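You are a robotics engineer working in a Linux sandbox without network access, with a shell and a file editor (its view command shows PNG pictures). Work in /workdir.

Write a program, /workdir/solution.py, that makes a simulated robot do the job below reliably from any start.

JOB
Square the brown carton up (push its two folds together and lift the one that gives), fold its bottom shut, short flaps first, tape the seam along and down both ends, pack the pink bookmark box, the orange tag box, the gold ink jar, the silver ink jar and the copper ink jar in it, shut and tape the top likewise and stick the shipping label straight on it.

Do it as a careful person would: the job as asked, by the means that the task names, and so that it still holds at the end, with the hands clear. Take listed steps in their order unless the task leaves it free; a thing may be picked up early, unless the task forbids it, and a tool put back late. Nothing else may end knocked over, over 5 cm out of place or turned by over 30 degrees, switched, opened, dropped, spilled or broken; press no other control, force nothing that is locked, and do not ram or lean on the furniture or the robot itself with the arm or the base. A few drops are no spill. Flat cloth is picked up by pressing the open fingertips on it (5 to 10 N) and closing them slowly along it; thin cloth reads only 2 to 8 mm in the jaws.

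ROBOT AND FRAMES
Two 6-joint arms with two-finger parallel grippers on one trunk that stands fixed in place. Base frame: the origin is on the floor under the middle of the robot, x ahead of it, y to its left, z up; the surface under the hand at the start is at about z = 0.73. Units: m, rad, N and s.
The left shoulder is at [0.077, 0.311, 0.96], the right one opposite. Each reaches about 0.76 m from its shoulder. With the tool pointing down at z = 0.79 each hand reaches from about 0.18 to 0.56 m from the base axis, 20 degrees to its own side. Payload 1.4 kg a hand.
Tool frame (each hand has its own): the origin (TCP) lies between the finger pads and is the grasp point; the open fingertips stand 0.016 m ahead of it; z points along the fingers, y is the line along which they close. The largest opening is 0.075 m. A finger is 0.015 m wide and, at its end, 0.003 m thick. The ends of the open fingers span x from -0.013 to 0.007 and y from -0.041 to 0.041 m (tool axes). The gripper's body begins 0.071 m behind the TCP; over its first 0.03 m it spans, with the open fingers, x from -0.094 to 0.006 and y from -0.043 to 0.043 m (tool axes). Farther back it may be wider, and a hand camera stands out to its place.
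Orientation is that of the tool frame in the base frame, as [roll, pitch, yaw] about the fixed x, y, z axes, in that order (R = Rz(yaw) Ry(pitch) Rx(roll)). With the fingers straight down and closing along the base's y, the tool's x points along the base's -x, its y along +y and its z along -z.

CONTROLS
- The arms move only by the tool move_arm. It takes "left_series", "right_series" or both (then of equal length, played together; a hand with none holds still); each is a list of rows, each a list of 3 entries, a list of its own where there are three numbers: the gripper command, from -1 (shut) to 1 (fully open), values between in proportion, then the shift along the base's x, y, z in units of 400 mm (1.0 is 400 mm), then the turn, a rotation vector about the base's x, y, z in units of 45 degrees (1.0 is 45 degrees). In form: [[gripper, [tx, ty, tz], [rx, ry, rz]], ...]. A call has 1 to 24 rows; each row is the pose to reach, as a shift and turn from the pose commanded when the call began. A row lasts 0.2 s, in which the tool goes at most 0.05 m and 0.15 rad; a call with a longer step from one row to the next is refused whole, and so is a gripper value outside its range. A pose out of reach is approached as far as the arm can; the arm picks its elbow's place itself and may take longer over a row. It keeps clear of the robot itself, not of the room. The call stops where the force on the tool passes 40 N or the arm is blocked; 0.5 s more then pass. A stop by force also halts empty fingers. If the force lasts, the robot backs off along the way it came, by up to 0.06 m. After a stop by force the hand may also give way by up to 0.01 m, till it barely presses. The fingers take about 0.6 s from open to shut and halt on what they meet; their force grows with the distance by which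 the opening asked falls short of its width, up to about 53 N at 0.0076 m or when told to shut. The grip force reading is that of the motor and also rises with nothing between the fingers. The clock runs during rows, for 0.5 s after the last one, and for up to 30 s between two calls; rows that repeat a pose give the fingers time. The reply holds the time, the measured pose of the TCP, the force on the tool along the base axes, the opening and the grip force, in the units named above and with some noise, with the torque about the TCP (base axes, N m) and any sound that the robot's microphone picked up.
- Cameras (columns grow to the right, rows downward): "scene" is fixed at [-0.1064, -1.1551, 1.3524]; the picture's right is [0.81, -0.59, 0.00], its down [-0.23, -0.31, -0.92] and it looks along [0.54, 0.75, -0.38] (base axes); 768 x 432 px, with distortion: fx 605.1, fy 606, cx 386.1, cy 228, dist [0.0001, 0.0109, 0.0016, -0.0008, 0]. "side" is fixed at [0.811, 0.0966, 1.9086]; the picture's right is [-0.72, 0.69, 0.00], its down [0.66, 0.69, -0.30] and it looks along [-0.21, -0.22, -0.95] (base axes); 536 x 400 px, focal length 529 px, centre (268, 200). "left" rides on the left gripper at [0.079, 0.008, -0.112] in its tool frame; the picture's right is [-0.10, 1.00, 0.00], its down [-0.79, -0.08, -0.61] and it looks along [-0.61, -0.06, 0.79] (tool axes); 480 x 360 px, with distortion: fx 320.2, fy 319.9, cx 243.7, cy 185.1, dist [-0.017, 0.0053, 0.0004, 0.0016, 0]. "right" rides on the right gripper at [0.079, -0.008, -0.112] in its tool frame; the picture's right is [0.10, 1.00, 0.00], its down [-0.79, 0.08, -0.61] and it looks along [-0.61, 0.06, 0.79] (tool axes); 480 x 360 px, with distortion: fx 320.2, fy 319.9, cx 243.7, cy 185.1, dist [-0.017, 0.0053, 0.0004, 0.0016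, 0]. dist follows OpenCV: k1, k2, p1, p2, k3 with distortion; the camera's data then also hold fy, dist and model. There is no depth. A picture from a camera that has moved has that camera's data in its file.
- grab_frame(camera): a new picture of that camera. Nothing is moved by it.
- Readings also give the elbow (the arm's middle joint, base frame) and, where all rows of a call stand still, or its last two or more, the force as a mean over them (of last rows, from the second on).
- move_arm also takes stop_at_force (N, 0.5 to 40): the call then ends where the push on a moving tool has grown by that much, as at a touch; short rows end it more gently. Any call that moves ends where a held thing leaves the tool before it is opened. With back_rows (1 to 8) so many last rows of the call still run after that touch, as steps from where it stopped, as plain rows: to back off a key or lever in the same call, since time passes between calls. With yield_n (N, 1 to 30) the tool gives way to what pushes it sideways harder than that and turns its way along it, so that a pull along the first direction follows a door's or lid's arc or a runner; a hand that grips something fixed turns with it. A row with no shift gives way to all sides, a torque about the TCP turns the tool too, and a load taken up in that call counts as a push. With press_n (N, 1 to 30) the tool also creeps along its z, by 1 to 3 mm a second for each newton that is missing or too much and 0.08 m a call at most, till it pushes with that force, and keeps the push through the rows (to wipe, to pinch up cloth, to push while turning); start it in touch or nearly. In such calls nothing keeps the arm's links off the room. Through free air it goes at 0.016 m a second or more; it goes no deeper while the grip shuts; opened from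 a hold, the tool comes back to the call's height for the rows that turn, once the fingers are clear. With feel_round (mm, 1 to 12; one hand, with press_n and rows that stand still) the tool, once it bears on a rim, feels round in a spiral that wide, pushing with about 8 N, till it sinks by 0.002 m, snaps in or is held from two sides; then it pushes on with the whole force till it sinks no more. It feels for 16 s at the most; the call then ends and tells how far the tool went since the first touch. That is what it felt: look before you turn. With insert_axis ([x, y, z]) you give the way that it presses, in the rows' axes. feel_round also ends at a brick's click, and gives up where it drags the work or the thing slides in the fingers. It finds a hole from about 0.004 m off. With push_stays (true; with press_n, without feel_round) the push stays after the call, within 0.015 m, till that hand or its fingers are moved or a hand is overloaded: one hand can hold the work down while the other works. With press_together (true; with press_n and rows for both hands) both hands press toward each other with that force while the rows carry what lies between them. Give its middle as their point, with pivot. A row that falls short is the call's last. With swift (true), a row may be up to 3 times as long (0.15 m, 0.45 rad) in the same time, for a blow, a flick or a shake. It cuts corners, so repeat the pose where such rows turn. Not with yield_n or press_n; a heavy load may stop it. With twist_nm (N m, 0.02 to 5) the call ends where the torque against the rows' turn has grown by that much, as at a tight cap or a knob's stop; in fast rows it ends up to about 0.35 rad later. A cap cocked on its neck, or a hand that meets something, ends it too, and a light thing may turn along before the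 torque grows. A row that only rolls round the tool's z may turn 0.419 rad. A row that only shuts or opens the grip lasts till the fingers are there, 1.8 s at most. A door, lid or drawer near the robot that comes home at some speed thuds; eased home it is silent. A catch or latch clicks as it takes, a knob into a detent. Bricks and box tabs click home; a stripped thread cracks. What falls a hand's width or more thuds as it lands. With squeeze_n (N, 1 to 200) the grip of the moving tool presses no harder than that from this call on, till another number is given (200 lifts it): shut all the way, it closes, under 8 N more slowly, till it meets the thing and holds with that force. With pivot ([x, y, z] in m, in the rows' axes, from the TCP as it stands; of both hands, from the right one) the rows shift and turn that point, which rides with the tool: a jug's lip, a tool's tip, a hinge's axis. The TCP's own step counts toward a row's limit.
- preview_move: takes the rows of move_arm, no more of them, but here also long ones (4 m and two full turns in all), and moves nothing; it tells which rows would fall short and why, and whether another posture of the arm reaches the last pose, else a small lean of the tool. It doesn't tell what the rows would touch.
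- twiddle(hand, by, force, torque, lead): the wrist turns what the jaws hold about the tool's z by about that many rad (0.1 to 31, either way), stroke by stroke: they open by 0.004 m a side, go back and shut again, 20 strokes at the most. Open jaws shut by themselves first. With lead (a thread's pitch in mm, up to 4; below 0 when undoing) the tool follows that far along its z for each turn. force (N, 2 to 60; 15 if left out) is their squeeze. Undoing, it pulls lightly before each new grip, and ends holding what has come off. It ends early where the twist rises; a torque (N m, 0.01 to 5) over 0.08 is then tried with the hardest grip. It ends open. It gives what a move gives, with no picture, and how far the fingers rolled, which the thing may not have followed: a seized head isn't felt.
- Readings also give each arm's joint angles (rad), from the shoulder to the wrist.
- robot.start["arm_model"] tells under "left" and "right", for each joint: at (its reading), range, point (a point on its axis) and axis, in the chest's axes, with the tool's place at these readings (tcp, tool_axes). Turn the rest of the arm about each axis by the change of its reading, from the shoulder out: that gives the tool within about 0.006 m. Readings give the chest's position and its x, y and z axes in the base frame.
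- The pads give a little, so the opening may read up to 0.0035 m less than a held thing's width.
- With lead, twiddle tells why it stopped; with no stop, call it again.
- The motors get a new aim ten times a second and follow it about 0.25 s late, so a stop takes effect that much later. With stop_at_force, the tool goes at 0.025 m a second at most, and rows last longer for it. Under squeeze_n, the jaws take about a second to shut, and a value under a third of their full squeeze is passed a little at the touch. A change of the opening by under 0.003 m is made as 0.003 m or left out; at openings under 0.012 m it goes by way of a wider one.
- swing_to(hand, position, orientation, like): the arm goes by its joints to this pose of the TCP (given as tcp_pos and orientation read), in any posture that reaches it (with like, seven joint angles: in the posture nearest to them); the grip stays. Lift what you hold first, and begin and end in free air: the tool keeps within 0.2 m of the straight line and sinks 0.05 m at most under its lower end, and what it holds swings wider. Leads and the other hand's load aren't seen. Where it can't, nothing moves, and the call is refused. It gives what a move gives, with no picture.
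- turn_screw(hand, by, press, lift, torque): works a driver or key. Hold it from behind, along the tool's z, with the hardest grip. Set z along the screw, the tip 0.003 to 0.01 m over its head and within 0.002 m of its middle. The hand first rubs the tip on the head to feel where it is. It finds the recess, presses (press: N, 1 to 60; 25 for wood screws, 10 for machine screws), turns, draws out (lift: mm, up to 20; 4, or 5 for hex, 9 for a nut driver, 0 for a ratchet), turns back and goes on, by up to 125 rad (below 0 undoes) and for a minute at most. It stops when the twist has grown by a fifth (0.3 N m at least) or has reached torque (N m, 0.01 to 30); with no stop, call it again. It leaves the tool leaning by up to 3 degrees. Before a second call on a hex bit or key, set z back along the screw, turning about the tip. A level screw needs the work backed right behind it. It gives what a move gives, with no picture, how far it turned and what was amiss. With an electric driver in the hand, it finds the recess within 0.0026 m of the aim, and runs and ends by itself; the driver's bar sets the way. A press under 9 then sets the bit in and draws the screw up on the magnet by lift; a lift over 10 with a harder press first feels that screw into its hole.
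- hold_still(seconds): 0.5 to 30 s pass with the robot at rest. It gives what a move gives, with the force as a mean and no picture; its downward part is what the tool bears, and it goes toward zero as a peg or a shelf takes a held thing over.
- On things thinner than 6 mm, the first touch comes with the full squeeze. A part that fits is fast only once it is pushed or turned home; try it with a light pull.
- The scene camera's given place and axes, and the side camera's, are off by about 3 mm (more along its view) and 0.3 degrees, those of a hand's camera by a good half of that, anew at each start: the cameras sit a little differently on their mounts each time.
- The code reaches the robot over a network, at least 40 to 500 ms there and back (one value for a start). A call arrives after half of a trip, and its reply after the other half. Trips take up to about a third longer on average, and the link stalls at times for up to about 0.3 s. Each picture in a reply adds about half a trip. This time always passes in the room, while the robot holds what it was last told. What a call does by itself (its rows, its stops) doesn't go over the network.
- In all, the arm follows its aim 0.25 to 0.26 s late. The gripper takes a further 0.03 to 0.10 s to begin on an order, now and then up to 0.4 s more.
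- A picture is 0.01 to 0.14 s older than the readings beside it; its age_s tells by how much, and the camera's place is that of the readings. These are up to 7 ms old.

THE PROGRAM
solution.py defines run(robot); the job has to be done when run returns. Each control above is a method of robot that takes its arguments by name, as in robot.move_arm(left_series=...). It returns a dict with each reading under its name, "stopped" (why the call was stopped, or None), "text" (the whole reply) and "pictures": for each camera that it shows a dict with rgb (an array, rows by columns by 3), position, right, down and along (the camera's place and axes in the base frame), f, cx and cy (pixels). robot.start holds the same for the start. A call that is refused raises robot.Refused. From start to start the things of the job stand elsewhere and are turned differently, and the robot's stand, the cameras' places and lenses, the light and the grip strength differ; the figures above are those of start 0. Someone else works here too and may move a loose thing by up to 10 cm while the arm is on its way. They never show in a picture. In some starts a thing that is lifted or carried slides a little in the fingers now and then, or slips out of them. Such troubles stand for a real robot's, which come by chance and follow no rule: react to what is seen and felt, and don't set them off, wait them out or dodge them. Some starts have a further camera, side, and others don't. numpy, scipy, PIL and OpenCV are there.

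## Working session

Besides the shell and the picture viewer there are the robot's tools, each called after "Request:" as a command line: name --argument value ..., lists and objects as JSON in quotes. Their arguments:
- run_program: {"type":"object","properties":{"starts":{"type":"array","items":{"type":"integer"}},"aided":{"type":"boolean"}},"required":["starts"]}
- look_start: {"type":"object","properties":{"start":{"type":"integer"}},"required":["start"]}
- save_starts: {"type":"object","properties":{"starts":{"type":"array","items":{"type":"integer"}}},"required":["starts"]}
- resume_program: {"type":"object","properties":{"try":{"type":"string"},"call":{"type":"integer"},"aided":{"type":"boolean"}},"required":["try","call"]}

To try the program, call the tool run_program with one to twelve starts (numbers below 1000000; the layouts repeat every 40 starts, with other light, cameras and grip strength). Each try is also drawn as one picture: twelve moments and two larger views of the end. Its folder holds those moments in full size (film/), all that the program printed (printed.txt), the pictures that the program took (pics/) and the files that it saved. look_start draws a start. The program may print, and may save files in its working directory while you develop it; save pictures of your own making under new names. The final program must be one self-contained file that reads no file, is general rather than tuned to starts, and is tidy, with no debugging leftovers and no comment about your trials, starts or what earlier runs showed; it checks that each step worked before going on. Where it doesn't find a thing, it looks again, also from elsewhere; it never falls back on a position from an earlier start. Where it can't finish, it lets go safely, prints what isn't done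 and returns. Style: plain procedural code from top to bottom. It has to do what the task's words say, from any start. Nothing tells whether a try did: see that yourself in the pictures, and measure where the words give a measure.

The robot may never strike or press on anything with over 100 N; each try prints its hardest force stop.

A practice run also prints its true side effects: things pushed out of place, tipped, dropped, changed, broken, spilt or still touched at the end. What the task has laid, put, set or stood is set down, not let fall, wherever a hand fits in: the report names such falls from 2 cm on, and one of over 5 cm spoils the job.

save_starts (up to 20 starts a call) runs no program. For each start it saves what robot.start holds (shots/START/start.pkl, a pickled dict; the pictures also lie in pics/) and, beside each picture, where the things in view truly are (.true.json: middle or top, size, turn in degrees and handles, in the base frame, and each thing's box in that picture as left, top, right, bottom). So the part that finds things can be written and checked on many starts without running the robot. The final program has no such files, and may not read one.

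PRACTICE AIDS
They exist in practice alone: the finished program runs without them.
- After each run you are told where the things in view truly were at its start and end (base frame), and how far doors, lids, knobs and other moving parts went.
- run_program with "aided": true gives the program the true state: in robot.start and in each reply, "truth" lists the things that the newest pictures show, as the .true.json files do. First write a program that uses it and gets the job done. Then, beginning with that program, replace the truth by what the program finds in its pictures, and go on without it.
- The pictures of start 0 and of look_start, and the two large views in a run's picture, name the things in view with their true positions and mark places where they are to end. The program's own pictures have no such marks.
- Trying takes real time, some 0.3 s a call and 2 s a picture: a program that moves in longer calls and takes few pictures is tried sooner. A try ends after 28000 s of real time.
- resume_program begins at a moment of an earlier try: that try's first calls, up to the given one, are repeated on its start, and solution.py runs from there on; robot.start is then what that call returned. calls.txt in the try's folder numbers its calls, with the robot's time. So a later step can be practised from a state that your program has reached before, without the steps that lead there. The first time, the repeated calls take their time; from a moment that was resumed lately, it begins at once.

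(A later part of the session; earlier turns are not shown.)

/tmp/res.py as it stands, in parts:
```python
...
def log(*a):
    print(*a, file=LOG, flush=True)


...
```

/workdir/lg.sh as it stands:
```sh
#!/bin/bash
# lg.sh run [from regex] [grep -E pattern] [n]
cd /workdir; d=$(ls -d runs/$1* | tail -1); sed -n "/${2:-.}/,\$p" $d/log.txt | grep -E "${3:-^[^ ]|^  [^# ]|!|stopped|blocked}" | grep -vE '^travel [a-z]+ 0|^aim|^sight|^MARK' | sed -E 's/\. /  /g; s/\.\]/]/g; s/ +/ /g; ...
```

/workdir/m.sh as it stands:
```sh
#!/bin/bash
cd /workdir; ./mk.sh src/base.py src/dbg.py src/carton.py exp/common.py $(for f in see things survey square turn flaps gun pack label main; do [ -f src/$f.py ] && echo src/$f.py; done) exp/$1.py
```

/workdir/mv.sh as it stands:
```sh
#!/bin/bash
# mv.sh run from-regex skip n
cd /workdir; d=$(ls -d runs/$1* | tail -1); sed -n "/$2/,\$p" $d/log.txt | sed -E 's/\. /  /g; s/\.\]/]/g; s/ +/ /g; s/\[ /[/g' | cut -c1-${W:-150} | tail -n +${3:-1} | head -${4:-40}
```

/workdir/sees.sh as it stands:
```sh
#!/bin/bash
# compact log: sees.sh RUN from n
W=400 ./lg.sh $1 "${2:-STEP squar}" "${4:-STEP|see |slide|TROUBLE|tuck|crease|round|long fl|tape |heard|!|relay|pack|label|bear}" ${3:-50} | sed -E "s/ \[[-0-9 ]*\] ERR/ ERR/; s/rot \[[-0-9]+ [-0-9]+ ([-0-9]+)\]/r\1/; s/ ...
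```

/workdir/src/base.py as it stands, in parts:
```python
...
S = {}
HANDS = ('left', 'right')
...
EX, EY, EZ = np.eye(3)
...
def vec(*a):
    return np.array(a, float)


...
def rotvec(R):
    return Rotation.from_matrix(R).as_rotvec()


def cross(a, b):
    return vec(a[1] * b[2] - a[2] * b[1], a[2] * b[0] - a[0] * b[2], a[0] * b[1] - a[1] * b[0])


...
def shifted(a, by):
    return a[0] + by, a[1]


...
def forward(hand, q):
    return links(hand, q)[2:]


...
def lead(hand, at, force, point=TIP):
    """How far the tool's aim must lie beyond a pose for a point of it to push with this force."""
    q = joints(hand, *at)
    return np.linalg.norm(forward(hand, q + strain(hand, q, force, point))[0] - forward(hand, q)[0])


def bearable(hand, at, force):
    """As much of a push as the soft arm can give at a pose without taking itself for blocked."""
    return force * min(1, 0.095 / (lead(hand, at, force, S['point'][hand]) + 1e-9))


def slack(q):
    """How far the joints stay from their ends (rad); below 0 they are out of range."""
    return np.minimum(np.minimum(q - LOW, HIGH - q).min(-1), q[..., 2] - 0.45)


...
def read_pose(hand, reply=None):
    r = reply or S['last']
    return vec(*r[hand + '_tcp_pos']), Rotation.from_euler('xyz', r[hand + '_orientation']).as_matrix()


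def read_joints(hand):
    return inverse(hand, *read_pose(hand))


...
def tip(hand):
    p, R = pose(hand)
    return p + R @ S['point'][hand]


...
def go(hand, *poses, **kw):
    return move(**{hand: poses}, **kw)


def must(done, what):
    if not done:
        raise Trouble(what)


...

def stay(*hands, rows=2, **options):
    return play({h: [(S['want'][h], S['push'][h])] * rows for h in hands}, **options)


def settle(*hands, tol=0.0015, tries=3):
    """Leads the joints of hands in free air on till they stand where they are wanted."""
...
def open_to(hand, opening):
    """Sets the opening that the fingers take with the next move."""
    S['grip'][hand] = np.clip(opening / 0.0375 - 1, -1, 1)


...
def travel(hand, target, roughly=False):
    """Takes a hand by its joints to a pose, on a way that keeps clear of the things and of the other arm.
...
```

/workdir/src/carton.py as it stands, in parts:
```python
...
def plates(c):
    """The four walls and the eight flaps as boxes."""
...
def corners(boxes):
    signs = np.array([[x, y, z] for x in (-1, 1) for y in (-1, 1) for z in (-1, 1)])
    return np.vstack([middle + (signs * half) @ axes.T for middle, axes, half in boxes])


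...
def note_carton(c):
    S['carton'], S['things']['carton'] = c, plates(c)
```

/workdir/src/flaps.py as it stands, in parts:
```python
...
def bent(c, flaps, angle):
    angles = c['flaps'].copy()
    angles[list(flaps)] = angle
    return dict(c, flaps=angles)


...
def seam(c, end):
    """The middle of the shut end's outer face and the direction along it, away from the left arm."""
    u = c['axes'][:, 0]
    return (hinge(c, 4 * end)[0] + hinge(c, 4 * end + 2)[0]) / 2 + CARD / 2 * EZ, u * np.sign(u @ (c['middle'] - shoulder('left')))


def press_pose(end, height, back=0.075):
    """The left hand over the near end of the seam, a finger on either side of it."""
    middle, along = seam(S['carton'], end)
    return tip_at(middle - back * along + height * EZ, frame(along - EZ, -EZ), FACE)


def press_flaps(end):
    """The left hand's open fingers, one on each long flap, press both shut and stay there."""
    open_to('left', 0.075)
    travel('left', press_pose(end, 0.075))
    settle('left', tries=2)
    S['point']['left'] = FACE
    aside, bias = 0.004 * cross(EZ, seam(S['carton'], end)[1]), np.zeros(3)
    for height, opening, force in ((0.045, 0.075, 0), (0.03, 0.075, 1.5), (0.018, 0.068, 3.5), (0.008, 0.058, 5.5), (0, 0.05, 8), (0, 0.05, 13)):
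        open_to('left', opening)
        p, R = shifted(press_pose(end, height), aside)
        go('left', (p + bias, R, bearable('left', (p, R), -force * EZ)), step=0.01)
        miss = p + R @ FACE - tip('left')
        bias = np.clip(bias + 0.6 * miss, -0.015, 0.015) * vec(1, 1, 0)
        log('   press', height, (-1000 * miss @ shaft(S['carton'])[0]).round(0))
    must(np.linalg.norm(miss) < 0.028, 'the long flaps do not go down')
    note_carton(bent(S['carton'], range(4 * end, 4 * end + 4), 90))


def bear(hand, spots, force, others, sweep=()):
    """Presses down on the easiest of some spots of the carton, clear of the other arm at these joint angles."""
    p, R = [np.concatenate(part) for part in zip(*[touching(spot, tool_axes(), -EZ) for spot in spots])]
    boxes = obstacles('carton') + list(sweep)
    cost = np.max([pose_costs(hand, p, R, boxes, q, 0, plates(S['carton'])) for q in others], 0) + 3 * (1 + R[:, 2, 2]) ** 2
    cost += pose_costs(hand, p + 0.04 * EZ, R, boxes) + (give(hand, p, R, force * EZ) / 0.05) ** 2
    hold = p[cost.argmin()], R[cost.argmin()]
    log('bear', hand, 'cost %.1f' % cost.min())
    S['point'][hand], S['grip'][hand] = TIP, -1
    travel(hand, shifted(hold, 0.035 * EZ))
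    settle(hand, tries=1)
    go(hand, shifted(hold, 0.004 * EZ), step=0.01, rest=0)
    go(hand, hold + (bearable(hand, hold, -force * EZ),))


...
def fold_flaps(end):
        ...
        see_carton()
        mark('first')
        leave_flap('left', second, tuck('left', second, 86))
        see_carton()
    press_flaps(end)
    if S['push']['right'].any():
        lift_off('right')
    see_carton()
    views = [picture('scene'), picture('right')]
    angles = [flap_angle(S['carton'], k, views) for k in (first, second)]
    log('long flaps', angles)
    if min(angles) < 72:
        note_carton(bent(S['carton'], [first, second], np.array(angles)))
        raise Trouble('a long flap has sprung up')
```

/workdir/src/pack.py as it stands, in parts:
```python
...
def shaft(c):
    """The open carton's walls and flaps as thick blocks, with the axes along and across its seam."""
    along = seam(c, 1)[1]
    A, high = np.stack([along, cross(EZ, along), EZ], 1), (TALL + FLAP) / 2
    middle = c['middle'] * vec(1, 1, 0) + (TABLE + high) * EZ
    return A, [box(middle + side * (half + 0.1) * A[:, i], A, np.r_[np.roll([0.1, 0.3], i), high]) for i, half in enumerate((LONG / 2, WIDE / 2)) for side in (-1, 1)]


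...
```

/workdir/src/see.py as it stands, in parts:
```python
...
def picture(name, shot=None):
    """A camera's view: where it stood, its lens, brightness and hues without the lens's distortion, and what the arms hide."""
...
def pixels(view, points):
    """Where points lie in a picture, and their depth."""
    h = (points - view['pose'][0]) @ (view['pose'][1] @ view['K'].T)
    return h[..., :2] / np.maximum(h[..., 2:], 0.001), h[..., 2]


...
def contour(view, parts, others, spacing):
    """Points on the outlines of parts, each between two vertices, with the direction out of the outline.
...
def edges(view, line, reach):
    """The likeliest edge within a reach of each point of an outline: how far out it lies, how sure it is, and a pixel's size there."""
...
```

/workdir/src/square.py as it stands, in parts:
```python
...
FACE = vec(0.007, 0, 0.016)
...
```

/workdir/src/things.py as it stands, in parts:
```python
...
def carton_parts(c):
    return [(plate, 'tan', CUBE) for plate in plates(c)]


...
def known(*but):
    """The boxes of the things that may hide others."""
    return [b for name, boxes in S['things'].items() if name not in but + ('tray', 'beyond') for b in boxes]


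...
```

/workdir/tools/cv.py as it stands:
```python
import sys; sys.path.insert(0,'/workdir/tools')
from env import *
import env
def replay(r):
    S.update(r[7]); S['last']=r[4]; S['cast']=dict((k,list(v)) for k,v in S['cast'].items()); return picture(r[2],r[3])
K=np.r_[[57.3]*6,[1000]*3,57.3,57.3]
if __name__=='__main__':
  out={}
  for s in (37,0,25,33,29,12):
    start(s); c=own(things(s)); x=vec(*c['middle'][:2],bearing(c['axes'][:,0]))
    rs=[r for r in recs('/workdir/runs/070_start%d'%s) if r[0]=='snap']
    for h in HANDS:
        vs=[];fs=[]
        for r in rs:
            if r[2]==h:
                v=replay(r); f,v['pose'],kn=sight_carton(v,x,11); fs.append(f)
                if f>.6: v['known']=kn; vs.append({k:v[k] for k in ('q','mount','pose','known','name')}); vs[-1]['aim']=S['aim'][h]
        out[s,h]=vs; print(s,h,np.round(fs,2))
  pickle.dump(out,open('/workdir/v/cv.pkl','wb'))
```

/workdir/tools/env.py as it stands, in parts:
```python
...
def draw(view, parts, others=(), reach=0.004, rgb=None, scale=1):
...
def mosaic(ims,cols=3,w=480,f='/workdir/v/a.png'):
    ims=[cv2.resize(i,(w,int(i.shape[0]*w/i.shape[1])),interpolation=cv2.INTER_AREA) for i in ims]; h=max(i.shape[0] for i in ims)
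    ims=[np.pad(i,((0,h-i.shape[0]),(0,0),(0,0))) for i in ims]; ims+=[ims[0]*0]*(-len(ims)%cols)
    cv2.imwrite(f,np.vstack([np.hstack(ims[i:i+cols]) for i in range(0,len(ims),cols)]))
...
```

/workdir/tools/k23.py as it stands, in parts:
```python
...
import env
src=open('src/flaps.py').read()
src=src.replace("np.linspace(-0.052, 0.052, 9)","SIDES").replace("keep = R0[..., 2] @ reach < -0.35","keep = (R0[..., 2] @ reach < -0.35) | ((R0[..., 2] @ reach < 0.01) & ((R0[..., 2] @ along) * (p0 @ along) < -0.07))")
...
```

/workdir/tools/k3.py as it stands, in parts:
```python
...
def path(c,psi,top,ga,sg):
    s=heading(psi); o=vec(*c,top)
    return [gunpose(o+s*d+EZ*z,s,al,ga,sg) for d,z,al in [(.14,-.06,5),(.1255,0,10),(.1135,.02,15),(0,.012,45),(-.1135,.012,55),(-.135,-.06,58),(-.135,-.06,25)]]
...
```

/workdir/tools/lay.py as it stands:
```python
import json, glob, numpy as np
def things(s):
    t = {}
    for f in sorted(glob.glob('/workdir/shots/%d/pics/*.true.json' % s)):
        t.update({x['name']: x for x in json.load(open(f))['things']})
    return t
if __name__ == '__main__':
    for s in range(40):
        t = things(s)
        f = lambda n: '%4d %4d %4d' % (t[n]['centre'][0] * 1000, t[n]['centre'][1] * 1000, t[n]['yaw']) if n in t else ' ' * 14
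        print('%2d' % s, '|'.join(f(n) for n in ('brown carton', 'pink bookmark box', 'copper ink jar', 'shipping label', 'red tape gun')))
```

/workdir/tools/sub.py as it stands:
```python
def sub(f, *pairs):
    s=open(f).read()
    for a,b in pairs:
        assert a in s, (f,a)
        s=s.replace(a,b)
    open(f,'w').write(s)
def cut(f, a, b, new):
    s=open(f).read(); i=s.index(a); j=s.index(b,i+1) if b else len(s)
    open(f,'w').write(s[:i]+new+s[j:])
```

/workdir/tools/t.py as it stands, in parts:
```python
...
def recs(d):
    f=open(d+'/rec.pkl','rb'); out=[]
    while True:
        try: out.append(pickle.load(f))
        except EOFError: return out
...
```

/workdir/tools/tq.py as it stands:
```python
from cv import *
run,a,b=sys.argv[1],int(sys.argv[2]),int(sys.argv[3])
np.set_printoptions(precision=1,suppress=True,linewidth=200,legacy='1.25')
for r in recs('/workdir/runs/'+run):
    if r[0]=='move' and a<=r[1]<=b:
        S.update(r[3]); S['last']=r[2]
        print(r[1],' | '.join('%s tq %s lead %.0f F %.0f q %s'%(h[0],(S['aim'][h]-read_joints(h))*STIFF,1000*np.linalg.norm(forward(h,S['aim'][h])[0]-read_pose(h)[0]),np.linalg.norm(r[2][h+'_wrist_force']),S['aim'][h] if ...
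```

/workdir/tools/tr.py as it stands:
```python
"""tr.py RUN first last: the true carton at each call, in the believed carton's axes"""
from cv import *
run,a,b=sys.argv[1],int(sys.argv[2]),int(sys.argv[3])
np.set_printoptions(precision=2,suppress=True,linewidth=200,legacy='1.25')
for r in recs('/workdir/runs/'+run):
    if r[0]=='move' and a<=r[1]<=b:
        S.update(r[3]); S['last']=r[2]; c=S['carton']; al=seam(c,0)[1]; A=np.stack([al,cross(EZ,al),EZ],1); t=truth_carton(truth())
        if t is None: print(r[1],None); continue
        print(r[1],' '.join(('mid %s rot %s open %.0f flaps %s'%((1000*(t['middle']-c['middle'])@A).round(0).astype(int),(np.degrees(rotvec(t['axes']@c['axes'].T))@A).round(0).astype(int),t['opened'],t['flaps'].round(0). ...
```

```bash
cd /workdir && ./sees.sh 094 "resumed" 30 "see |press|trouble|MARK"; cd tools; cat > sn.py <<'E'
"""sn.py RUN name [n...] : raw snaps of a camera"""
import os
from cv import *
run,name=sys.argv[1:3]; ns=[int(a) for a in sys.argv[3:]]
ims=[]
for r in recs('/workdir/runs/'+run):
    if r[0]=='snap' and r[2] in name.split(',') and (not ns or r[1] in ns):
        im=r[3]['rgb'][...,::-1].copy(); cv2.putText(im,'%d %s'%(r[1],r[2]),(5,25),0,.8,(0,255,255),2); ims.append(im)
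mosaic(ims,int(os.environ.get('C',3)),int(os.environ.get('W',420)))
E
python3 sn.py 094_start141 left
```

```text
 press 0.045 [1 -2 0]
 press 0.03 [-1 -3 -2]
 press 0.018 [0 -5 -5]
 press 0.008 [1 -7 -5]
 press 0 [1 0 -7]
 press 0 [10 2 0]
 see #342 0 [sc, le] 0.55 [445 -184 857] yaw -50 open 90 ERR [1 2 1] r-1 open 1 flaps [76 89 72 93 0 0 1 0]
 see #343 1 [sc, le, si] 0.65 [445 -183 857] yaw -49 open 90 ERR [1 3 1] r0 open 1 flaps [76 89 72 93 0 0 1 0]
 press 0.045 [-2 -3 -1]
 press 0.03 [-8 -1 -6]
 press 0.018 [-6 1 -14]
 press 0.008 [-2 6 -13]
 press 0 [0 6 -5]
 press 0 [1 9 -10]
 see #360 0 [sc] 0.54 [445 -194 857] yaw -50 open 90 ERR [7 4 1] r-3 open 0 flaps [44 87 47 94 -1 0 1 0]
 see #361 1 [sc, si] 0.72 [439 -195 857] yaw -47 open 90 ERR [1 3 1] r0 open 0 flaps [44 87 47 94 -1 0 1 0]
 press 0.045 [-1 -1 -1]
 press 0.03 [-3 -1 -4]
 press 0.018 [-7 -1 -15]
 press 0.008 [-5 -5 -14]
 press 0 [-4 -3 -10]
 press 0 [-4 -3 -11]
 see #377 0 [sc] 0.45 [441 -172 857] yaw -49 open 90 ERR [-5 -3 1] r2 open -1 flaps [51 86 35 92 -1 0 0 0]
 see #378 1 [sc, si] 0.72 [446 -168 857] yaw -49 open 90 ERR [-1 1 1] r1 open 0 flaps [51 86 35 92 -1 0 0 0]
```

View /workdir/v/a.png

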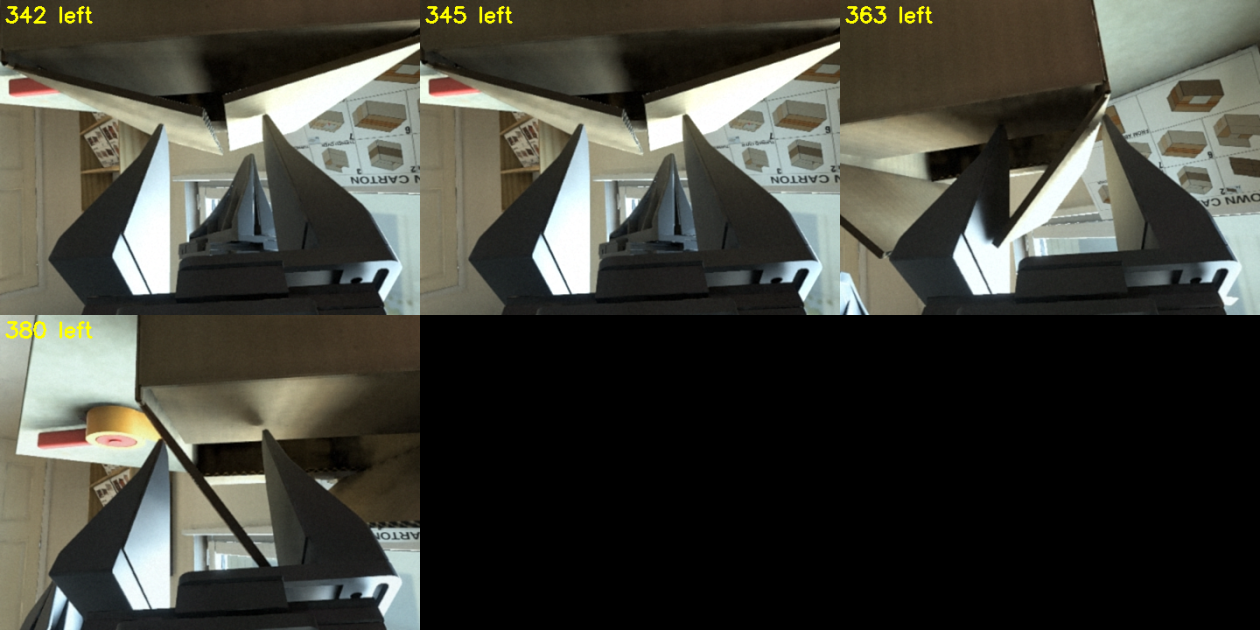

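```bash
cd /workdir && W=170 ./mv.sh 094 resumed 1 24; cd tools;  python3 tq.py 094_start141 334 341 left;  python3 tr.py 094_start141 334 341; python3 tq.py 089_start141 333 339 left
```

```text
resumed 089_start141 329 668.6
travel left 0.002 [0.044 0.022]
 #330 l [396 -133 987] e [5 2 -2] F [-3 4 -2] w75.1/0 
 #331 l [392 -137 996] e [1 -2 6] F [-0 2 -2] w75.1/0 
 #332 l [392 -136 993] e [1 -1 3] F [3 -3 2] w75.1/0 
 #333 l [391 -132 955] e [-0 -2 -0] F [1 -3 1] w75.1/0 
 press 0.045 [1 -2 -0]
 #334 l [388 -131 939] e [-3 -3 -2] F [-0 -2 3] w75.1/0 
 press 0.03 [-1 -3 -2]
 #335 l [387 -133 923] e [-6 -6 -5] F [-0 -1 6] w68.1/0 
 press 0.018 [0 -5 -5]
 #336 l [387 -135 913] e [-9 -10 -5] F [-1 -2 7] w58.1/1 
 press 0.008 [1 -7 -5]
 #337 l [392 -130 903] e [-6 -8 -7] F [-0 -2 8] w50.0/0 
 press 0 [1 0 -7]
 #338 l [398 -134 908] e [0 -13 -2] F [-0 0 2] w50.0/0 stopped in row 3 (left hand): the arm was blocked (hand on something o
 #339 r [518 -224 902] e [-1 2 -10] F [0 -1 10] w0.0/0 
 press 0 [10 2 -0]
 #340 r [515 -226 931] e [-4 -0 -11] F [-1 -0 -1] w0.0/0 
 see #342 0 ['sc', 'le'] found 0.55 [445 -184 857] yaw -50 open 90 [90 90 90 90 3 -0 1 4] ERR [1 2 1] rot [-0 -0 -1] open 1 flaps [76 89 72 93 0 -0 1 0]
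 see #343 1 ['sc', 'le', 'si'] found 0.65 [445 -183 857] yaw -49 open 90 [90 90 90 90 3 -0 1 2] ERR [1 3 1] rot [-0 -0 -0] open 1 flaps [76 89 72 93 0 -0 1 0]
MARK p 347
 #348 l [393 -128 961] e [-6 6 -18] F [0 1 -2] w50.0/0 
travel right 0.004 [0.004 0.067]
334 l tq [ 0.7  0.1  2.6  0.1 -0.2  0. ] lead 17 F 4 q  
335 l tq [0.5 2.4 2.9 0.5 0.1 0. ] lead 40 F 6 q  
336 l tq [0.8 3.1 4.1 0.8 0.3 0.1] lead 58 F 7 q  
337 l tq [0.3 3.8 5.6 1.1 0.2 0.1] lead 76 F 8 q  
338 l tq [ 0.2  5.3  6.8  2.   0.1 -0. ] lead 112 F 2 q  stopped in row 3 (left hand): the arm was blocked (hand on something outside); the commanded pose is
339 l tq [ 0.   0.1  0.1  0.1 -0.   0. ] lead 2 F 3 q  
340 l tq [0.  0.6 0.4 0.3 0.  0. ] lead 12 F 3 q  
334 mid [ 3 3 -1] rot [0 0 0] open 89 flaps [90 90 45 93 0 0 1 0]  rx [-0.8  0.5 -0.3] lx [-0.7 -0.  -0.7]
335 mid [ 3 4 -1] rot [0 0 0] open 89 flaps [90 90 59 93 0 0 1 0]  rx [-0.8  0.6 -0.3] lx [-0.7  0.  -0.7]
336 mid [ 2 5 -1] rot [ 0 0 -1] open 89 flaps [90 90 70 93 0 0 1 0]  rx [-0.8  0.6 -0.3] lx [-0.7  0.  -0.7]
337 mid [ 3 5 -1] rot [ 0 0 -1] open 89 flaps [90 90 87 93 0 0 1 0]  rx [-0.8  0.5 -0.3] lx [-0.7 -0.  -0.7]
338 mid [ 3 5 -1] rot [ 0 0 -1] open 89 flaps [90 90 84 93 0 0 1 0]  rx [-0.8  0.6 -0.3] lx [-0.7  0.  -0.7]
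339 mid [ 3 5 -1] rot [ 0 0 -1] open 89 flaps [90 90 83 93 0 0 1 0]  rx [-0.8  0.5 -0.3] lx [-0.7  0.  -0.7]
340 mid [ 2 4 -1] rot [ 0 0 -2] open 89 flaps [76 89 73 93 0 0 1 0]  rx [-0.8  0.5 -0.3] lx [-0.7 -0.  -0.8]
333 l tq [ 0.4 -2.   2.1 -0.1 -0.1 -0. ] lead 6 F 3 q  
334 l tq [ 0.7  0.1  2.3  0.2 -0.   0. ] lead 19 F 3 q  
335 l tq [0.7 1.9 2.6 0.5 0.  0.1] lead 37 F 6 q  
336 l tq [0.7 2.8 3.6 0.8 0.1 0.1] lead 53 F 7 q  
337 l tq [0.9 4.  5.1 0.9 0.1 0.1] lead 71 F 10 q  
338 l tq [1.  6.5 4.6 1.6 0.  0.1] lead 94 F 12 q  
339 l tq [0.9 6.6 4.5 1.6 0.1 0. ] lead 94 F 14 q [-0.9  0.6  1.6  0.5  0.  -0.1] 
```

```bash
cd /workdir/tools && cat > /tmp/x.py <<'E'
import sys,glob; sys.path.insert(0,'/workdir/tools')
from env import *
rows=[]
for d in sorted(glob.glob('/workdir/runs/0[789]*_start*')):
  try: rs=list(recs(d))
  except Exception: continue
  dirty={h:False for h in HANDS}
  for r in rs:
    if r[0]=='move':
        S.update(r[3]); S['last']=r[2]; st=r[2].get('stopped') or ''
        for h in r[4]:
            if 'out of reach' in r[2]['text']: dirty[h]=True
            if dirty[h] or (st and ('blocked' not in st or h+' hand' not in st)): continue
            p,R=read_pose(h); a,A=forward(h,S['aim'][h])
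            rows.append((bool(st),1000*np.linalg.norm(a-p),np.linalg.norm(rotvec(A@R.T)),d[14:],r[1],h,np.degrees(S['aim'][h]-read_joints(h)).round(0),S['push'][h].round(0),st[15:21]))
        if st:
            for h in HANDS: dirty[h]=h not in r[4] and d<'/workdir/runs/094'
f=lambda r: print(r[0],'%.0f %.2f'%r[1:3],*r[3:])
[f(r) for r in sorted([r for r in rows if not r[0]],key=lambda r:-r[1])[:14]]
print(); [f(r) for r in sorted([r for r in rows if r[0]],key=lambda r:r[1])[:12]]
print(); [f(r) for r in sorted([r for r in rows if not r[0] and abs(r[7][2])>abs(r[7][:2]).max()],key=lambda r:-r[1])[:8]]
E
python3 /tmp/x.py | sed -E 's/\. /  /g; s/\.\]/]/g; s/ +/ /g; s/\[ /[/g'
```

```text
False 137 0.48 072_start44 66 left [-7 1 -4 -20 -16 -6] [-0 -26 -7] 
False 135 0.57 084_start123 94 right [6 1 3 16 28 0] [5 30 0] 
False 135 0.46 080_start43 64 left [-7 2 -3 -17 -17 -6] [-3 -26 -7] 
False 134 0.47 072_start44 65 left [-7 1 -3 -20 -16 -6] [-0 -26 -8] 
False 133 0.45 072_start77 66 left [-7 2 -3 -17 -16 -5] [-0 -26 -7] 
False 132 0.45 080_start43 63 left [-7 2 -3 -17 -17 -6] [-3 -26 -8] 
False 132 0.54 080_start57 67 right [5 1 3 17 22 1] [4 26 -3] 
False 132 0.54 080_start57 66 right [5 1 3 17 22 0] [4 26 0] 
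False 129 0.44 072_start77 65 left [-7 2 -3 -17 -16 -5] [-0 -26 -8] 
False 129 0.48 072_start77 65 right [7 0 1 10 25 0] [0 26 0] 
False 129 0.48 072_start77 66 right [7 1 1 10 24 1] [0 26 -3] 
False 128 0.53 084_start123 93 right [6 1 3 15 26 0] [4 28 0] 
False 124 0.48 081_start71 83 right [7 -0 0 5 26 0] [5 25 0] 
False 123 0.53 091_start130 160 right [6 0 2 12 27 0] [4 28 0] 

True 64 0.20 077_start77 322 left [0 -3 -1 -7 3 2] [8 -8 0] 5 (lef
True 111 0.52 090_start130 193 right [5 -1 0 6 29 -1] [5 30 0] 4 (rig
True 112 0.35 094_start141 338 left [0 4 5 12 1 -0] [0 0 -12] 3 (lef
True 113 0.53 090_start130 172 right [5 -1 1 6 29 -1] [5 30 0] 5 (rig
True 114 0.53 090_start130 130 right [5 -1 1 6 30 -1] [5 30 0] 5 (rig
True 116 0.54 090_start130 151 right [5 -1 1 6 30 -1] [5 30 0] 4 (rig
True 117 0.54 090_start130 215 right [5 -1 1 4 31 1] [5 32 0] 3 (rig
True 118 0.41 073_start77 191 left [-0 5 4 15 -5 -1] [0 0 -7] 2 (lef
True 121 0.56 090_start130 109 right [5 -0 1 5 31 -1] [5 30 0] 4 (rig
True 127 0.43 073_start77 189 left [-1 6 4 16 -4 -2] [0 0 -7] 3 (lef
True 129 0.55 083_start123 93 right [6 -0 1 8 31 0] [4 28 0] 2 (rig
True 130 0.45 073_start77 247 left [-1 6 6 11 -12 0] [0 0 -7] 2 (lef

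False 111 0.38 073_start77 246 left [-0 5 5 10 -10 -1] [0 0 -7] 
False 110 0.42 073_start77 244 left [-0 6 6 10 -6 3] [0 0 -7] 
False 109 0.29 078_start77 611 left [0 6 4 7 1 0] [0 0 -11] 
False 103 0.26 079_start77 687 left [-0 6 4 5 1 0] [0 0 -11] 
False 101 0.27 077_start77 648 left [-1 6 5 4 6 1] [0 0 -11] 
False 97 0.36 073_start77 243 left [-0 5 5 7 -5 3] [0 0 -7] 
False 97 0.31 073_start77 190 left [-0 4 4 11 -4 -2] [0 0 -7] 
False 94 0.32 089_start111 385 left [1 5 1 12 -1 1] [0 0 -13] 
```

```bash
cd /workdir/tools && cat > /tmp/x.py <<'E'
import sys,glob; sys.path.insert(0,'/workdir/tools')
from cv import *
def sc(c,k,view,angle,reach=.003):
    line = contour(view, carton_parts(bent(c, [k], angle)), known('carton'), 0.007)
    if len(line['points']) <= 3: return 0
    miss, sure, pixel = edges(view, line, reach)
    return (np.minimum(sure, 0.5) * np.exp(-0.5 * (miss / (pixel + 0.001)) ** 2) - 0.2).sum()
A=np.arange(24,97,4); print('   ',A); ims=[]
for r in recs('/workdir/runs/094_start141'):
    if r[0]=='snap' and r[1] in (344,345,346,362,363,364,379,380,381):
        v=replay(r); c=bent(S['carton'],[0,2],90)
        for k in (0,2): print(r[1],r[2][:2],k,np.array([sc(c,k,v,a)-sc(c,k,v,90) for a in A]).round(0).astype(int))
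        if r[2]!='scene': ims.append(draw(v,carton_parts(c),[],scale=1))
mosaic(ims,4,340)
E
python3 /tmp/x.py
```

```text
    [24 28 32 36 40 44 48 52 56 60 64 68 72 76 80 84 88 92 96]
344 sc 0 [-11 -11 -11 -11 -12 -12 -12 -12 -12 -11 -12  -9 -10  -1  -8  -7   0  -3  -3]
344 sc 2 [-8 -8 -7 -7 -6 -5 -5 -6 -8 -2  4 -4 -4  5 -5 -3 -3  0 -3]
345 le 0 [ 3  3  3  3  3  3  3  2  0 -1 -7 -5 -3 -4 -3 -3 -2 -1 -1]
345 le 2 [-2 -3 -2 -3 -4 -4 -5 -6  1 -1 -9 -8 -4 -3 -6 -3  1 -3 -4]
346 ri 0 [-4 -3 -3 -1  0  0  0 -1 -1 -1  0  0  0  0  0  0  0  0 -1]
346 ri 2 [2 2 2 2 2 2 0 1 1 2 2 3 3 3 2 2 2 0 0]
362 sc 0 [-4 -4 -4 -4 -4 -4 -3 -4 -3 -4 -4 -8 -8 -8 -8 -7  0 -4 -4]
362 sc 2 [ 2  2  2  2  1  0  4  6  1 -1 -2 -2 -3 -2 -3 -3 -4  0 -3]
363 le 0 [2 7 0 0 1 0 1 8 3 2 3 2 2 2 2 2 1 0 1]
363 le 2 [ 4  4  4  4  4  4  4  4  4  4  4  3  3 -2 -3 -3  1 -1 -1]
364 ri 0 [0 0 0 0 0 0 0 0 0 0 0 0 0 0 0 0 0 0 0]
364 ri 2 [1 1 1 1 1 1 1 1 1 0 0 0 0 0 0 0 0 0 0]
379 sc 0 [-1 -2 -2 -1 -1 -1 -1 -1 -1 -2 -1 -4 -4 -4 -4 -4  0 -2 -2]
379 sc 2 [ 3  3  3  3  4  4  3  3  3  1  0  0 -1 -1 -1 -2 -2  0 -3]
380 le 0 [5 5 5 5 5 5 5 5 5 5 4 4 1 0 0 0 0 0 0]
380 le 2 [ 3  2  1  2  4  7  0  1  6  3  1  1  2  1  2  1  0 -1 -1]
381 ri 0 [0 0 0 0 0 0 0 0 0 0 0 0 0 0 0 0 0 0 0]
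381 ri 2 [0 0 0 0 0 0 0 0 0 0 0 0 0 0 0 0 0 0 0]
```

View /workdir/v/a.png

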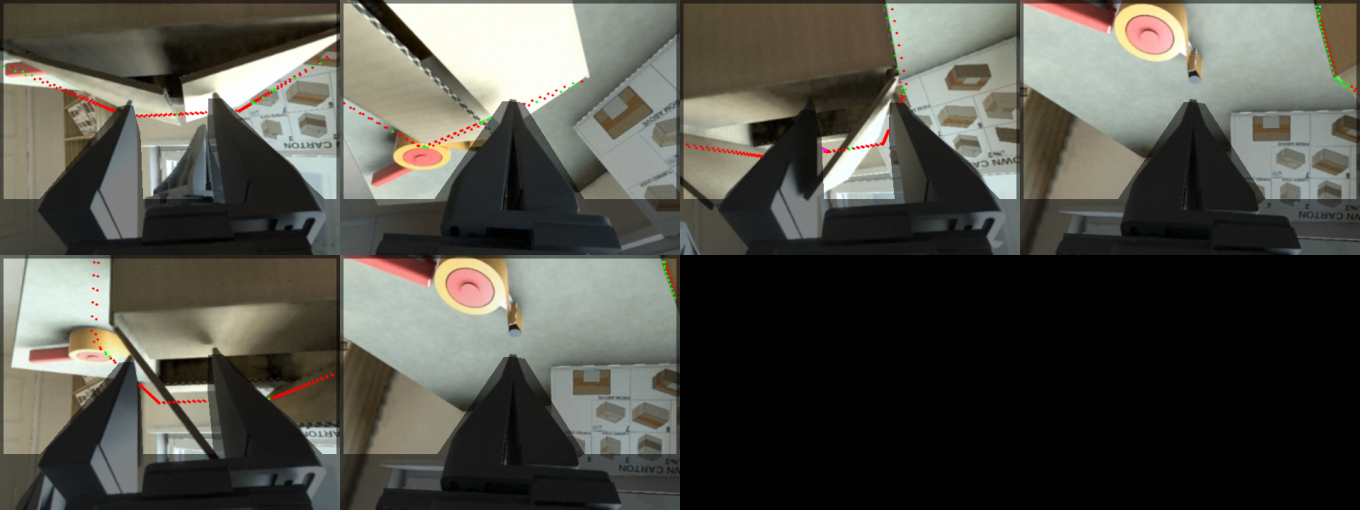

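```bash
cd /workdir && cat > /tmp/e.py <<'E'
exec(open('tools/sub.py').read())
cut('src/base.py',"def bearable(","def slack(q):","")
sub('src/base.py',
("""def stay(*hands""",'''def press(hand, at, force):
    """Presses down at a pose with as much of a force as the soft arm gives without taking itself for blocked."""
    force = min(force, force * 0.075 / (lead(hand, at, -force * EZ, S['point'][hand]) + 1e-9))
    must(any(go(hand, at + (-share * force * EZ,), step=0.01) for share in (1, 0.7)), 'the %s hand cannot press there' % hand)


def stay(*hands'''))
cut('src/flaps.py',"def press_flaps(end):","def bear(",'''def press_flaps(end):
    """The left hand's open fingers, one on each long flap, press both shut and stay there."""
    across, bias = cross(EZ, seam(S['carton'], end)[1]), np.zeros(3)
    open_to('left', 0.075)
    travel('left', shifted(press_pose(end, 0.075), -0.006 * across))
    settle('left', tries=2)
    S['point']['left'] = FACE
    for height, aside, opening, force in ((0.048, -0.006, 0.075, 0), (0.03, 0, 0.075, 1.5), (0.018, 0.004, 0.068, 3.5), (0.008, 0.004, 0.058, 5.5),
                                          (0, 0.004, 0.05, 8), (0, 0.004, 0.05, 13)):
        open_to('left', opening)
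        p, R = shifted(press_pose(end, height), aside * across)
        press('left', (p + bias, R), force)
        miss = p + R @ FACE - tip('left')
        bias = np.clip(bias + 0.6 * miss, -0.015, 0.015) * vec(1, 1, 0)
        log('   press', height, (-1000 * miss @ shaft(S['carton'])[0]).round(0))
    must(np.linalg.norm(miss) < 0.028 and miss[2] > -0.008, 'the long flaps do not go down')
    note_carton(bent(S['carton'], range(4 * end, 4 * end + 4), 90))


''')
sub('src/flaps.py',("go(hand, hold + (bearable(hand, hold, -force * EZ),))","press(hand, hold, force)"))
s=open('src/flaps.py').read(); i=s.index("    views = [picture('scene'), picture('right')]"); open('src/flaps.py','w').write(s[:i])
E
python3 /tmp/e.py; tail -8 src/flaps.py; cat src/pack.py; grep -h "^   press 0 " runs/0[78]*/log.txt | awk 'NR%2==0' | tail -14 | tr -s ' ' | tr '\n' ';'
```

```text
        see_carton()
        mark('first')
        leave_flap('left', second, tuck('left', second, 86))
        see_carton()
    press_flaps(end)
    if S['push']['right'].any():
        lift_off('right')
    see_carton()


# ---------------------------------------------------------------- packing

SIZES = {'pink': vec(0.16, 0.056, 0.024), 'orange': vec(0.11, 0.055, 0.032),
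         'gold': vec(0.039, 0.039, 0.04), 'silver': vec(0.039, 0.039, 0.04), 'copper': vec(0.039, 0.039, 0.04)}
JARS = ('gold', 'silver', 'copper')
# Where each thing goes: along the seam, across it and above the floor. The near end stays free for its flap to be creased.
BERTHS = {'pink': vec(0.02, 0.039, 0), 'orange': vec(0.05, -0.026, 0),
          'gold': vec(0.078, 0.033, 0.024), 'silver': vec(0.034, 0.033, 0.024), 'copper': vec(0.066, -0.026, 0.032)}
FLOOR = TABLE + 2 * CARD


def item_holds(name, leans, rolls=(0,), offsets=(0,)):
    """Tool poses on a thing, in its own frame; the hand leans toward its camera, which is on the thing's -x side."""
    depth = SIZES[name][2] / 2 - (0.016 if name == 'pink' else 0.019)
    holds = [tip_at(vec(offset, 0, depth + 0.02 * abs(np.sin(np.radians(roll)))), rot(EX, roll) @ rot(EY, -lean) @ frame(-EZ, -EX))
             for lean in leans for roll in rolls for offset in offsets]
    return np.array([h[0] for h in holds]), np.array([h[1] for h in holds])


def spins(name):
    """The turns about the upright that leave a thing as it is."""
    return np.array([rot(EZ, a) for a in range(0, 360, 15 if name in JARS else 180)])


def lift_costs(hand, name, place, axes, holds):
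    """For each hold and each spin, the tool's pose on a thing that stands at a place, and what speaks against it."""
    A = axes @ spins(name)
    p, R = place + np.einsum('sij,hj->hsi', A, holds[0]), A[None] @ holds[1][:, None]
    flat, opening = (p.reshape(-1, 3), R.reshape(-1, 3, 3)), min(SIZES[name][1] + 0.022, 0.075)
    cost = sum(pose_costs(hand, flat[0] + rise * EZ, flat[1], obstacles(name)[1:], None, opening) for rise in (0.003, 0.06))
    cost = cost + 300 * np.maximum(TABLE + 0.035 - (flat[0] + flat[1] @ vec(0.079, 0, -0.115))[:, 2], 0)
    return p, R, cost.reshape(p.shape[:2])


def shaft(c):
    """The open carton's walls and flaps as thick blocks, with the axes along and across its seam."""
    along = seam(c, 1)[1]
    A, high = np.stack([along, cross(EZ, along), EZ], 1), (TALL + FLAP) / 2
    middle = c['middle'] * vec(1, 1, 0) + (TABLE + high) * EZ
    return A, [box(middle + side * (half + 0.1) * A[:, i], A, np.r_[np.roll([0.1, 0.3], i), high]) for i, half in enumerate((LONG / 2, WIDE / 2)) for side in (-1, 1)]


def berth_ways(name, holds):
    """For each hold, the easiest way out of the carton from the thing's berth: its cost and the tool's poses."""
    c = S['carton']
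    A, walls = shaft(c)
    size, best = SIZES[name], [(np.inf, None)] * len(holds[0])
    foot = c['middle'] * vec(1, 1, 0) + FLOOR * EZ + A @ BERTHS[name]
    shape, packed = hand_shape('right', size[1] + 0.004)[16:], [S['things'][n][0] for n in SIZES if n != name and n in S['things']]
    rises = np.linspace(0, FLOOR + TALL + FLAP + 0.008 - foot[2], 12)
    for roll, yaw in [(roll * np.sign(BERTHS[name][1]), yaw) for roll in (5, 10, 15, 20, 25) for yaw in ((-8, 0, 8) if name in JARS else (0,))]:
        B = A @ rot(EX, roll) @ rot(EZ, yaw)
        middle = foot + (np.abs(B[2]) @ size / 2) * EZ - np.sin(np.radians(roll)) * size[2] / 2 * A[:, 1]
        for slant, lean in ((0, 0), (0.3, 0), (0, 12)):
            turn = np.array([rot(cross(foot - shoulder('right'), EZ), np.interp(rise, [0.075, 0.18], [0, lean])) @ B for rise in rises])
            R = turn[:, None] @ holds[1]
            p = middle + holds[0] @ turn.swapaxes(1, 2) + rises[:, None, None] * (EZ * (1 - slant) + slant * R[0, :, :, 2] / R[0, :, 2:, 2])
            q = joints('right', p, R)
            middles, radii, _ = arm_balls('right', q, shape)
            clear = (np.minimum(gaps(middles, walls + obstacles('carton', *SIZES)), gaps(middles, packed + walls[:1]) + 0.012) - radii).min((0, 2))
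            cost = (np.maximum(0.016 - clear, 0) / 0.004) ** 2 + (np.maximum(0.2 - slack(q).min(0), 0) / 0.1) ** 2 + (roll / 25) ** 2 + lean / 50
            cost[slack(q).min(0) < 0.04] = np.inf
            best = [min(old, (cost[i], list(zip(p[:, i], R[:, i]))), key=lambda b: b[0]) for i, old in enumerate(best)]
    return best


def packing_holds(name):
    return item_holds(name, range(-6, 49, 3)) if name in JARS else item_holds(name, range(0, 41, 4), offsets=(-0.015, 0, 0.015))


def surface(place, axes, size):
    """The height of what a thing would stand on there, or None if it is not all on the table or all in the tray."""
    feet = place + np.array([[x, y, 0] for x in (-0.5, 0, 0.5) for y in (-0.5, 0.5)]) * size @ axes.T
    middle, tray, half = S['things']['tray'][0]
    inside = (half[:2] - np.abs((feet - middle) @ tray)[:, :2]).min(1)
    if inside.min() > 0.016:
        return TABLE + 0.004
    if inside.max() < -0.01 and feet[:, 0].min() > S['edge'] + 0.008:
        return TABLE


def relay_plan(hand, name, goodness):
    """Where a hand had best put a thing for the right one to pack it: cost, the tool's poses at both places, and the thing's new place and turn."""
    place, axes, half = S['things'][name][0]
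    if name in JARS:
        holds = item_holds(name, range(0, 55, 9))
    else:
        holds = item_holds(name, range(-30, 51, 10), (-14, -7, 0, 7, 14) if name == 'orange' else (-6, 0, 6), (0,) if name == 'orange' else (-0.025, 0, 0.025))
    p, R, take = lift_costs(hand, name, place, axes, holds)
    take += (4 * (holds[1][:, 2, 1] / 0.24) ** 2 + 30 * np.abs((holds[0] + holds[1] @ TIP)[:, 0]))[:, None]
    if take.min() > 40:
        return np.inf, hand, None, None, None
    others, spots = [b for n, boxes in S['things'].items() if n not in (name, 'tray') for b in boxes], []
    for x in np.arange(0.27, 0.56, 0.02):
        for y in np.arange(-0.12, 0.16, 0.02):
            for yaw in (0,) if name in JARS else range(-30, 91, 15):
                A = rot(EZ, yaw)
                z = surface(vec(x, y, 0), A, 2 * half)
                if z and gaps(vec(x, y, z + half[2]) + np.linspace(-1, 1, 5)[:, None] * (half[0] - half[1]) * A[:, 0], others).min() > half[1] + 0.018:
                    reach = [np.linalg.norm((vec(x, y, 0) - shoulder(h))[:2]) for h in HANDS]
                    spots.append((max((reach[0] - 0.03) * (hand == 'left'), reach[1], 0.4) + 0.0003 * abs(yaw - 20), vec(x, y, z + half[2]), A))
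    best, spots = (np.inf, hand, None, None, None), sorted(spots, key=lambda s: s[0])
    for _, spot, A in spots[:60:5 if name in JARS else 2]:
        p2, R2, put = lift_costs(hand, name, spot, A, holds)
        i = (take.min(1) + put.min(1)).argmin()
        cost = take[i].min() + put[i].min() + (lift_costs('right', name, spot, A, packing_holds(name))[2].min(1) + goodness).min()
        if cost < best[0]:
            best = cost, hand, (p[i, take[i].argmin()], R[i, take[i].argmin()]), (p2[i, put[i].argmin()], R2[i, put[i].argmin()]), vec(*spot[:2], bearing(A[:, 0]))
    return best


def pick(hand, name, at):
    """Takes a thing up with the tool at this pose."""
    open_to(hand, min(SIZES[name][1] + 0.022, 0.075))
    travel(hand, shifted(at, 0.05 * EZ))
    settle(hand, tries=2)
    off = recheck(name, hand)
    must(off, 'the %s was moved' % TITLES[name])
    at, (place, axes, half) = within(off, at), S['things'][name][0]
    go(hand, shifted(at, 0.022 * EZ), step=0.015, rest=0)
    go(hand, at, step=0.006)
    settle(hand, tries=1)
    must(abs(grip(hand, 0, rows=5, squeeze_n=25) - SIZES[name][1] + 0.001) < 0.005, 'the fingers missed the %s' % TITLES[name])
    del S['things'][name]
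    line = place + np.linspace(-1, 1, 5)[:, None] * (half[0] - half[1]) * axes[:, 0]
    S['held'][hand] = np.c_[(line - at[0]) @ at[1], np.full(5, half[2])]
    S['load'][hand], S['taken'][hand] = vec(0, 0, 0.016, 0.8), (name, at)
    must(go(hand, shifted(at, 0.06 * EZ), step=0.015), 'the %s slipped from the fingers' % TITLES[name])


def release(hand, name, at, opening):
    S['load'][hand] = np.zeros(4)
    go(hand, shifted(at, -0.002 * EZ), step=0.004)
    must(width(hand) > SIZES[name][1] - 0.01, 'the %s slipped from the fingers' % TITLES[name])
    grip(hand, SIZES[name][1] + opening)
    let_off(hand)


def pack(name):
    """Puts a thing into the carton with the right hand; where that cannot take it well, it is brought nearer first."""
    if name not in S['things']:
        seek(name, [picture(camera) for camera in S['fixed']])
    view_carton()
    holds = packing_holds(name)
    ways = berth_ways(name, holds)
    goodness = np.array([w[0] for w in ways])
    p, R, cost = lift_costs('right', name, *S['things'][name][0][:2], holds)
    if (cost.min(1) + goodness).min() > goodness.min() + 1.5:
        total, hand, take, put, spot = min((relay_plan(hand, name, goodness) for hand in HANDS), key=lambda relay: relay[0])
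        log('relay', hand[0] + name, 'cost %.1f' % (total - goodness.min()), spot)
        if total < (cost.min(1) + goodness).min() + 2:
            park('right')
            pick(hand, name, take)
            travel(hand, shifted(put, 0.05 * EZ))
            go(hand, shifted(put, 0.012 * EZ), step=0.015)
            settle(hand, tries=1)
            release(hand, name, put, 0.02)
            go(hand, shifted(put, 0.05 * EZ), step=0.02)
            note(name, spot)
            park('left')
            p, R, cost = lift_costs('right', name, *S['things'][name][0][:2], holds)
    i, j = np.unravel_index((cost + goodness[:, None]).argmin(), cost.shape)
    way = ways[i][1]
    log('pack', name, 'cost %.1f %.1f' % (cost[i, j], goodness[i]))
    must(cost[i, j] + goodness[i] < 60, 'the %s is out of reach' % TITLES[name])
    pick('right', name, (p[i, j], R[i, j]))
    travel('right', way[-1])
    settle('right', tries=2)
    go('right', *way[-2:5:-1], step=0.015)
    settle('right', tries=1)
    go('right', *way[5:0:-1], step=0.012)
    release('right', name, way[0], 0.009)
    go('right', *way[1:], step=0.012)
    S['packed'].append(name)
    A = shaft(S['carton'])[0]
    note(name, vec(*(S['carton']['middle'] + A @ BERTHS[name])[:2], bearing(A[:, 0])), FLOOR - TABLE + BERTHS[name][2])
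    t = truth().get(NAMES[name])
    log('packed', name, t and ((1000 * (t['centre'] - S['carton']['middle']) @ A).round(0), t['centre'][2], t['tilt'], wrap(t['yaw'] - bearing(A[:, 0]), 180)))
 press 0 [ -3. -3. -10.]; press 0 [-2. -0. -9.]; press 0 [-4. -3. -7.]; press 0 [-3. 9. -5.]; press 0 [ 2. -1. -5.]; press 0 [-4. -2. -9.]; press 0 [-2. 3. -9.];
```

```bash
cd /workdir/tools && cat > /tmp/x.py <<'E'
import sys,glob; sys.path.insert(0,'/workdir/tools')
from cv import *
ims=[]
for r in recs('/workdir/runs/089_start111'):
    if r[0]=='snap' and r[1] in (360,361):
        v=replay(r); uv=pixels(v,corners(plates(S['carton'])))[0]; lo=np.maximum(uv.min(0)-10,0).astype(int); hi=(uv.max(0)+10).astype(int)
        ims.append(cv2.resize(r[3]['rgb'][lo[1]:hi[1],lo[0]:hi[0],::-1],None,fx=4,fy=4,interpolation=cv2.INTER_CUBIC))
mosaic(ims,2,520)
E
python3 /tmp/x.py; cd ..; for d in runs/07[6-9]* runs/08*; do if grep -q "^     off" $d/log.txt; then echo $d; grep -E "^     off|snap" $d/log.txt | sed -n '1,14p' | awk '/snap/{printf "SNAP "; next} {gsub(/[][]/," "); gsub(/\./,""); printf "%s:%s/%s ", $2,$6,$12} END{print ""}'; fi; done
```

```text
runs/076_start77
0:-3/10 18:-1/6 34:-2/2 41:-6/9 46:-5/2 50:-3/-1 54:3/-3 59:28/-4 0:1/4 4:2/3 30:1/3 70:1/3 113:1/2 30:0/1 
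runs/077_start77
0:-6/11 SNAP 18:-1/5 34:-1/5 41:-4/7 46:-4/3 50:-4/3 54:-4/3 59:12/-0 0:2/4 4:3/4 30:3/6 70:2/10 113:1/15 
runs/078_start77
0:-2/11 SNAP 18:-0/6 34:-0/6 41:-4/8 46:-4/3 50:-4/3 54:-3/3 59:5/2 64:26/1 0:3/4 4:3/4 30:2/3 70:2/3 
runs/079_start77
SNAP 4:-3/10 19:-2/6 34:-2/6 41:-6/7 46:-6/2 50:-6/3 54:-3/3 59:5/1 64:31/1 0:3/4 4:3/4 30:2/3 70:2/3 
runs/080_start43
4:-2/12 19:0/7 34:0/2 41:-4/8 46:-4/3 50:-4/2 54:-3/0 59:4/-1 64:8/-3 0:15/3 4:41/7 SNAP 
runs/080_start57
4:-1/11 19:1/5 34:1/1 41:-3/8 46:-3/2 50:-3/1 54:-3/-1 59:-1/-1 64:5/-1 68:35/-5 0:4/3 4:4/4 30:2/3 70:1/4 
runs/081_start66
4:3/11 19:4/4 34:3/2 41:-1/8 46:-1/1 50:-1/-0 54:-0/-2 59:8/-3 0:23/3 4:41/8 SNAP 
runs/082_start128
4:-4/11 19:-3/4 34:-3/2 41:-6/7 46:-6/4 50:-6/1 54:1/-0 59:4/-1 64:28/-3 10:2/3 16:3/3 35:2/3 70:2/3 113:1/3 
runs/089_start111
4:-0/12 19:1/4 34:2/2 41:-1/8 46:-1/1 50:-1/-2 54:-1/-1 59:-0/-2 64:2/-2 68:22/-4 SNAP 10:5/5 16:4/3 35:2/3 
```

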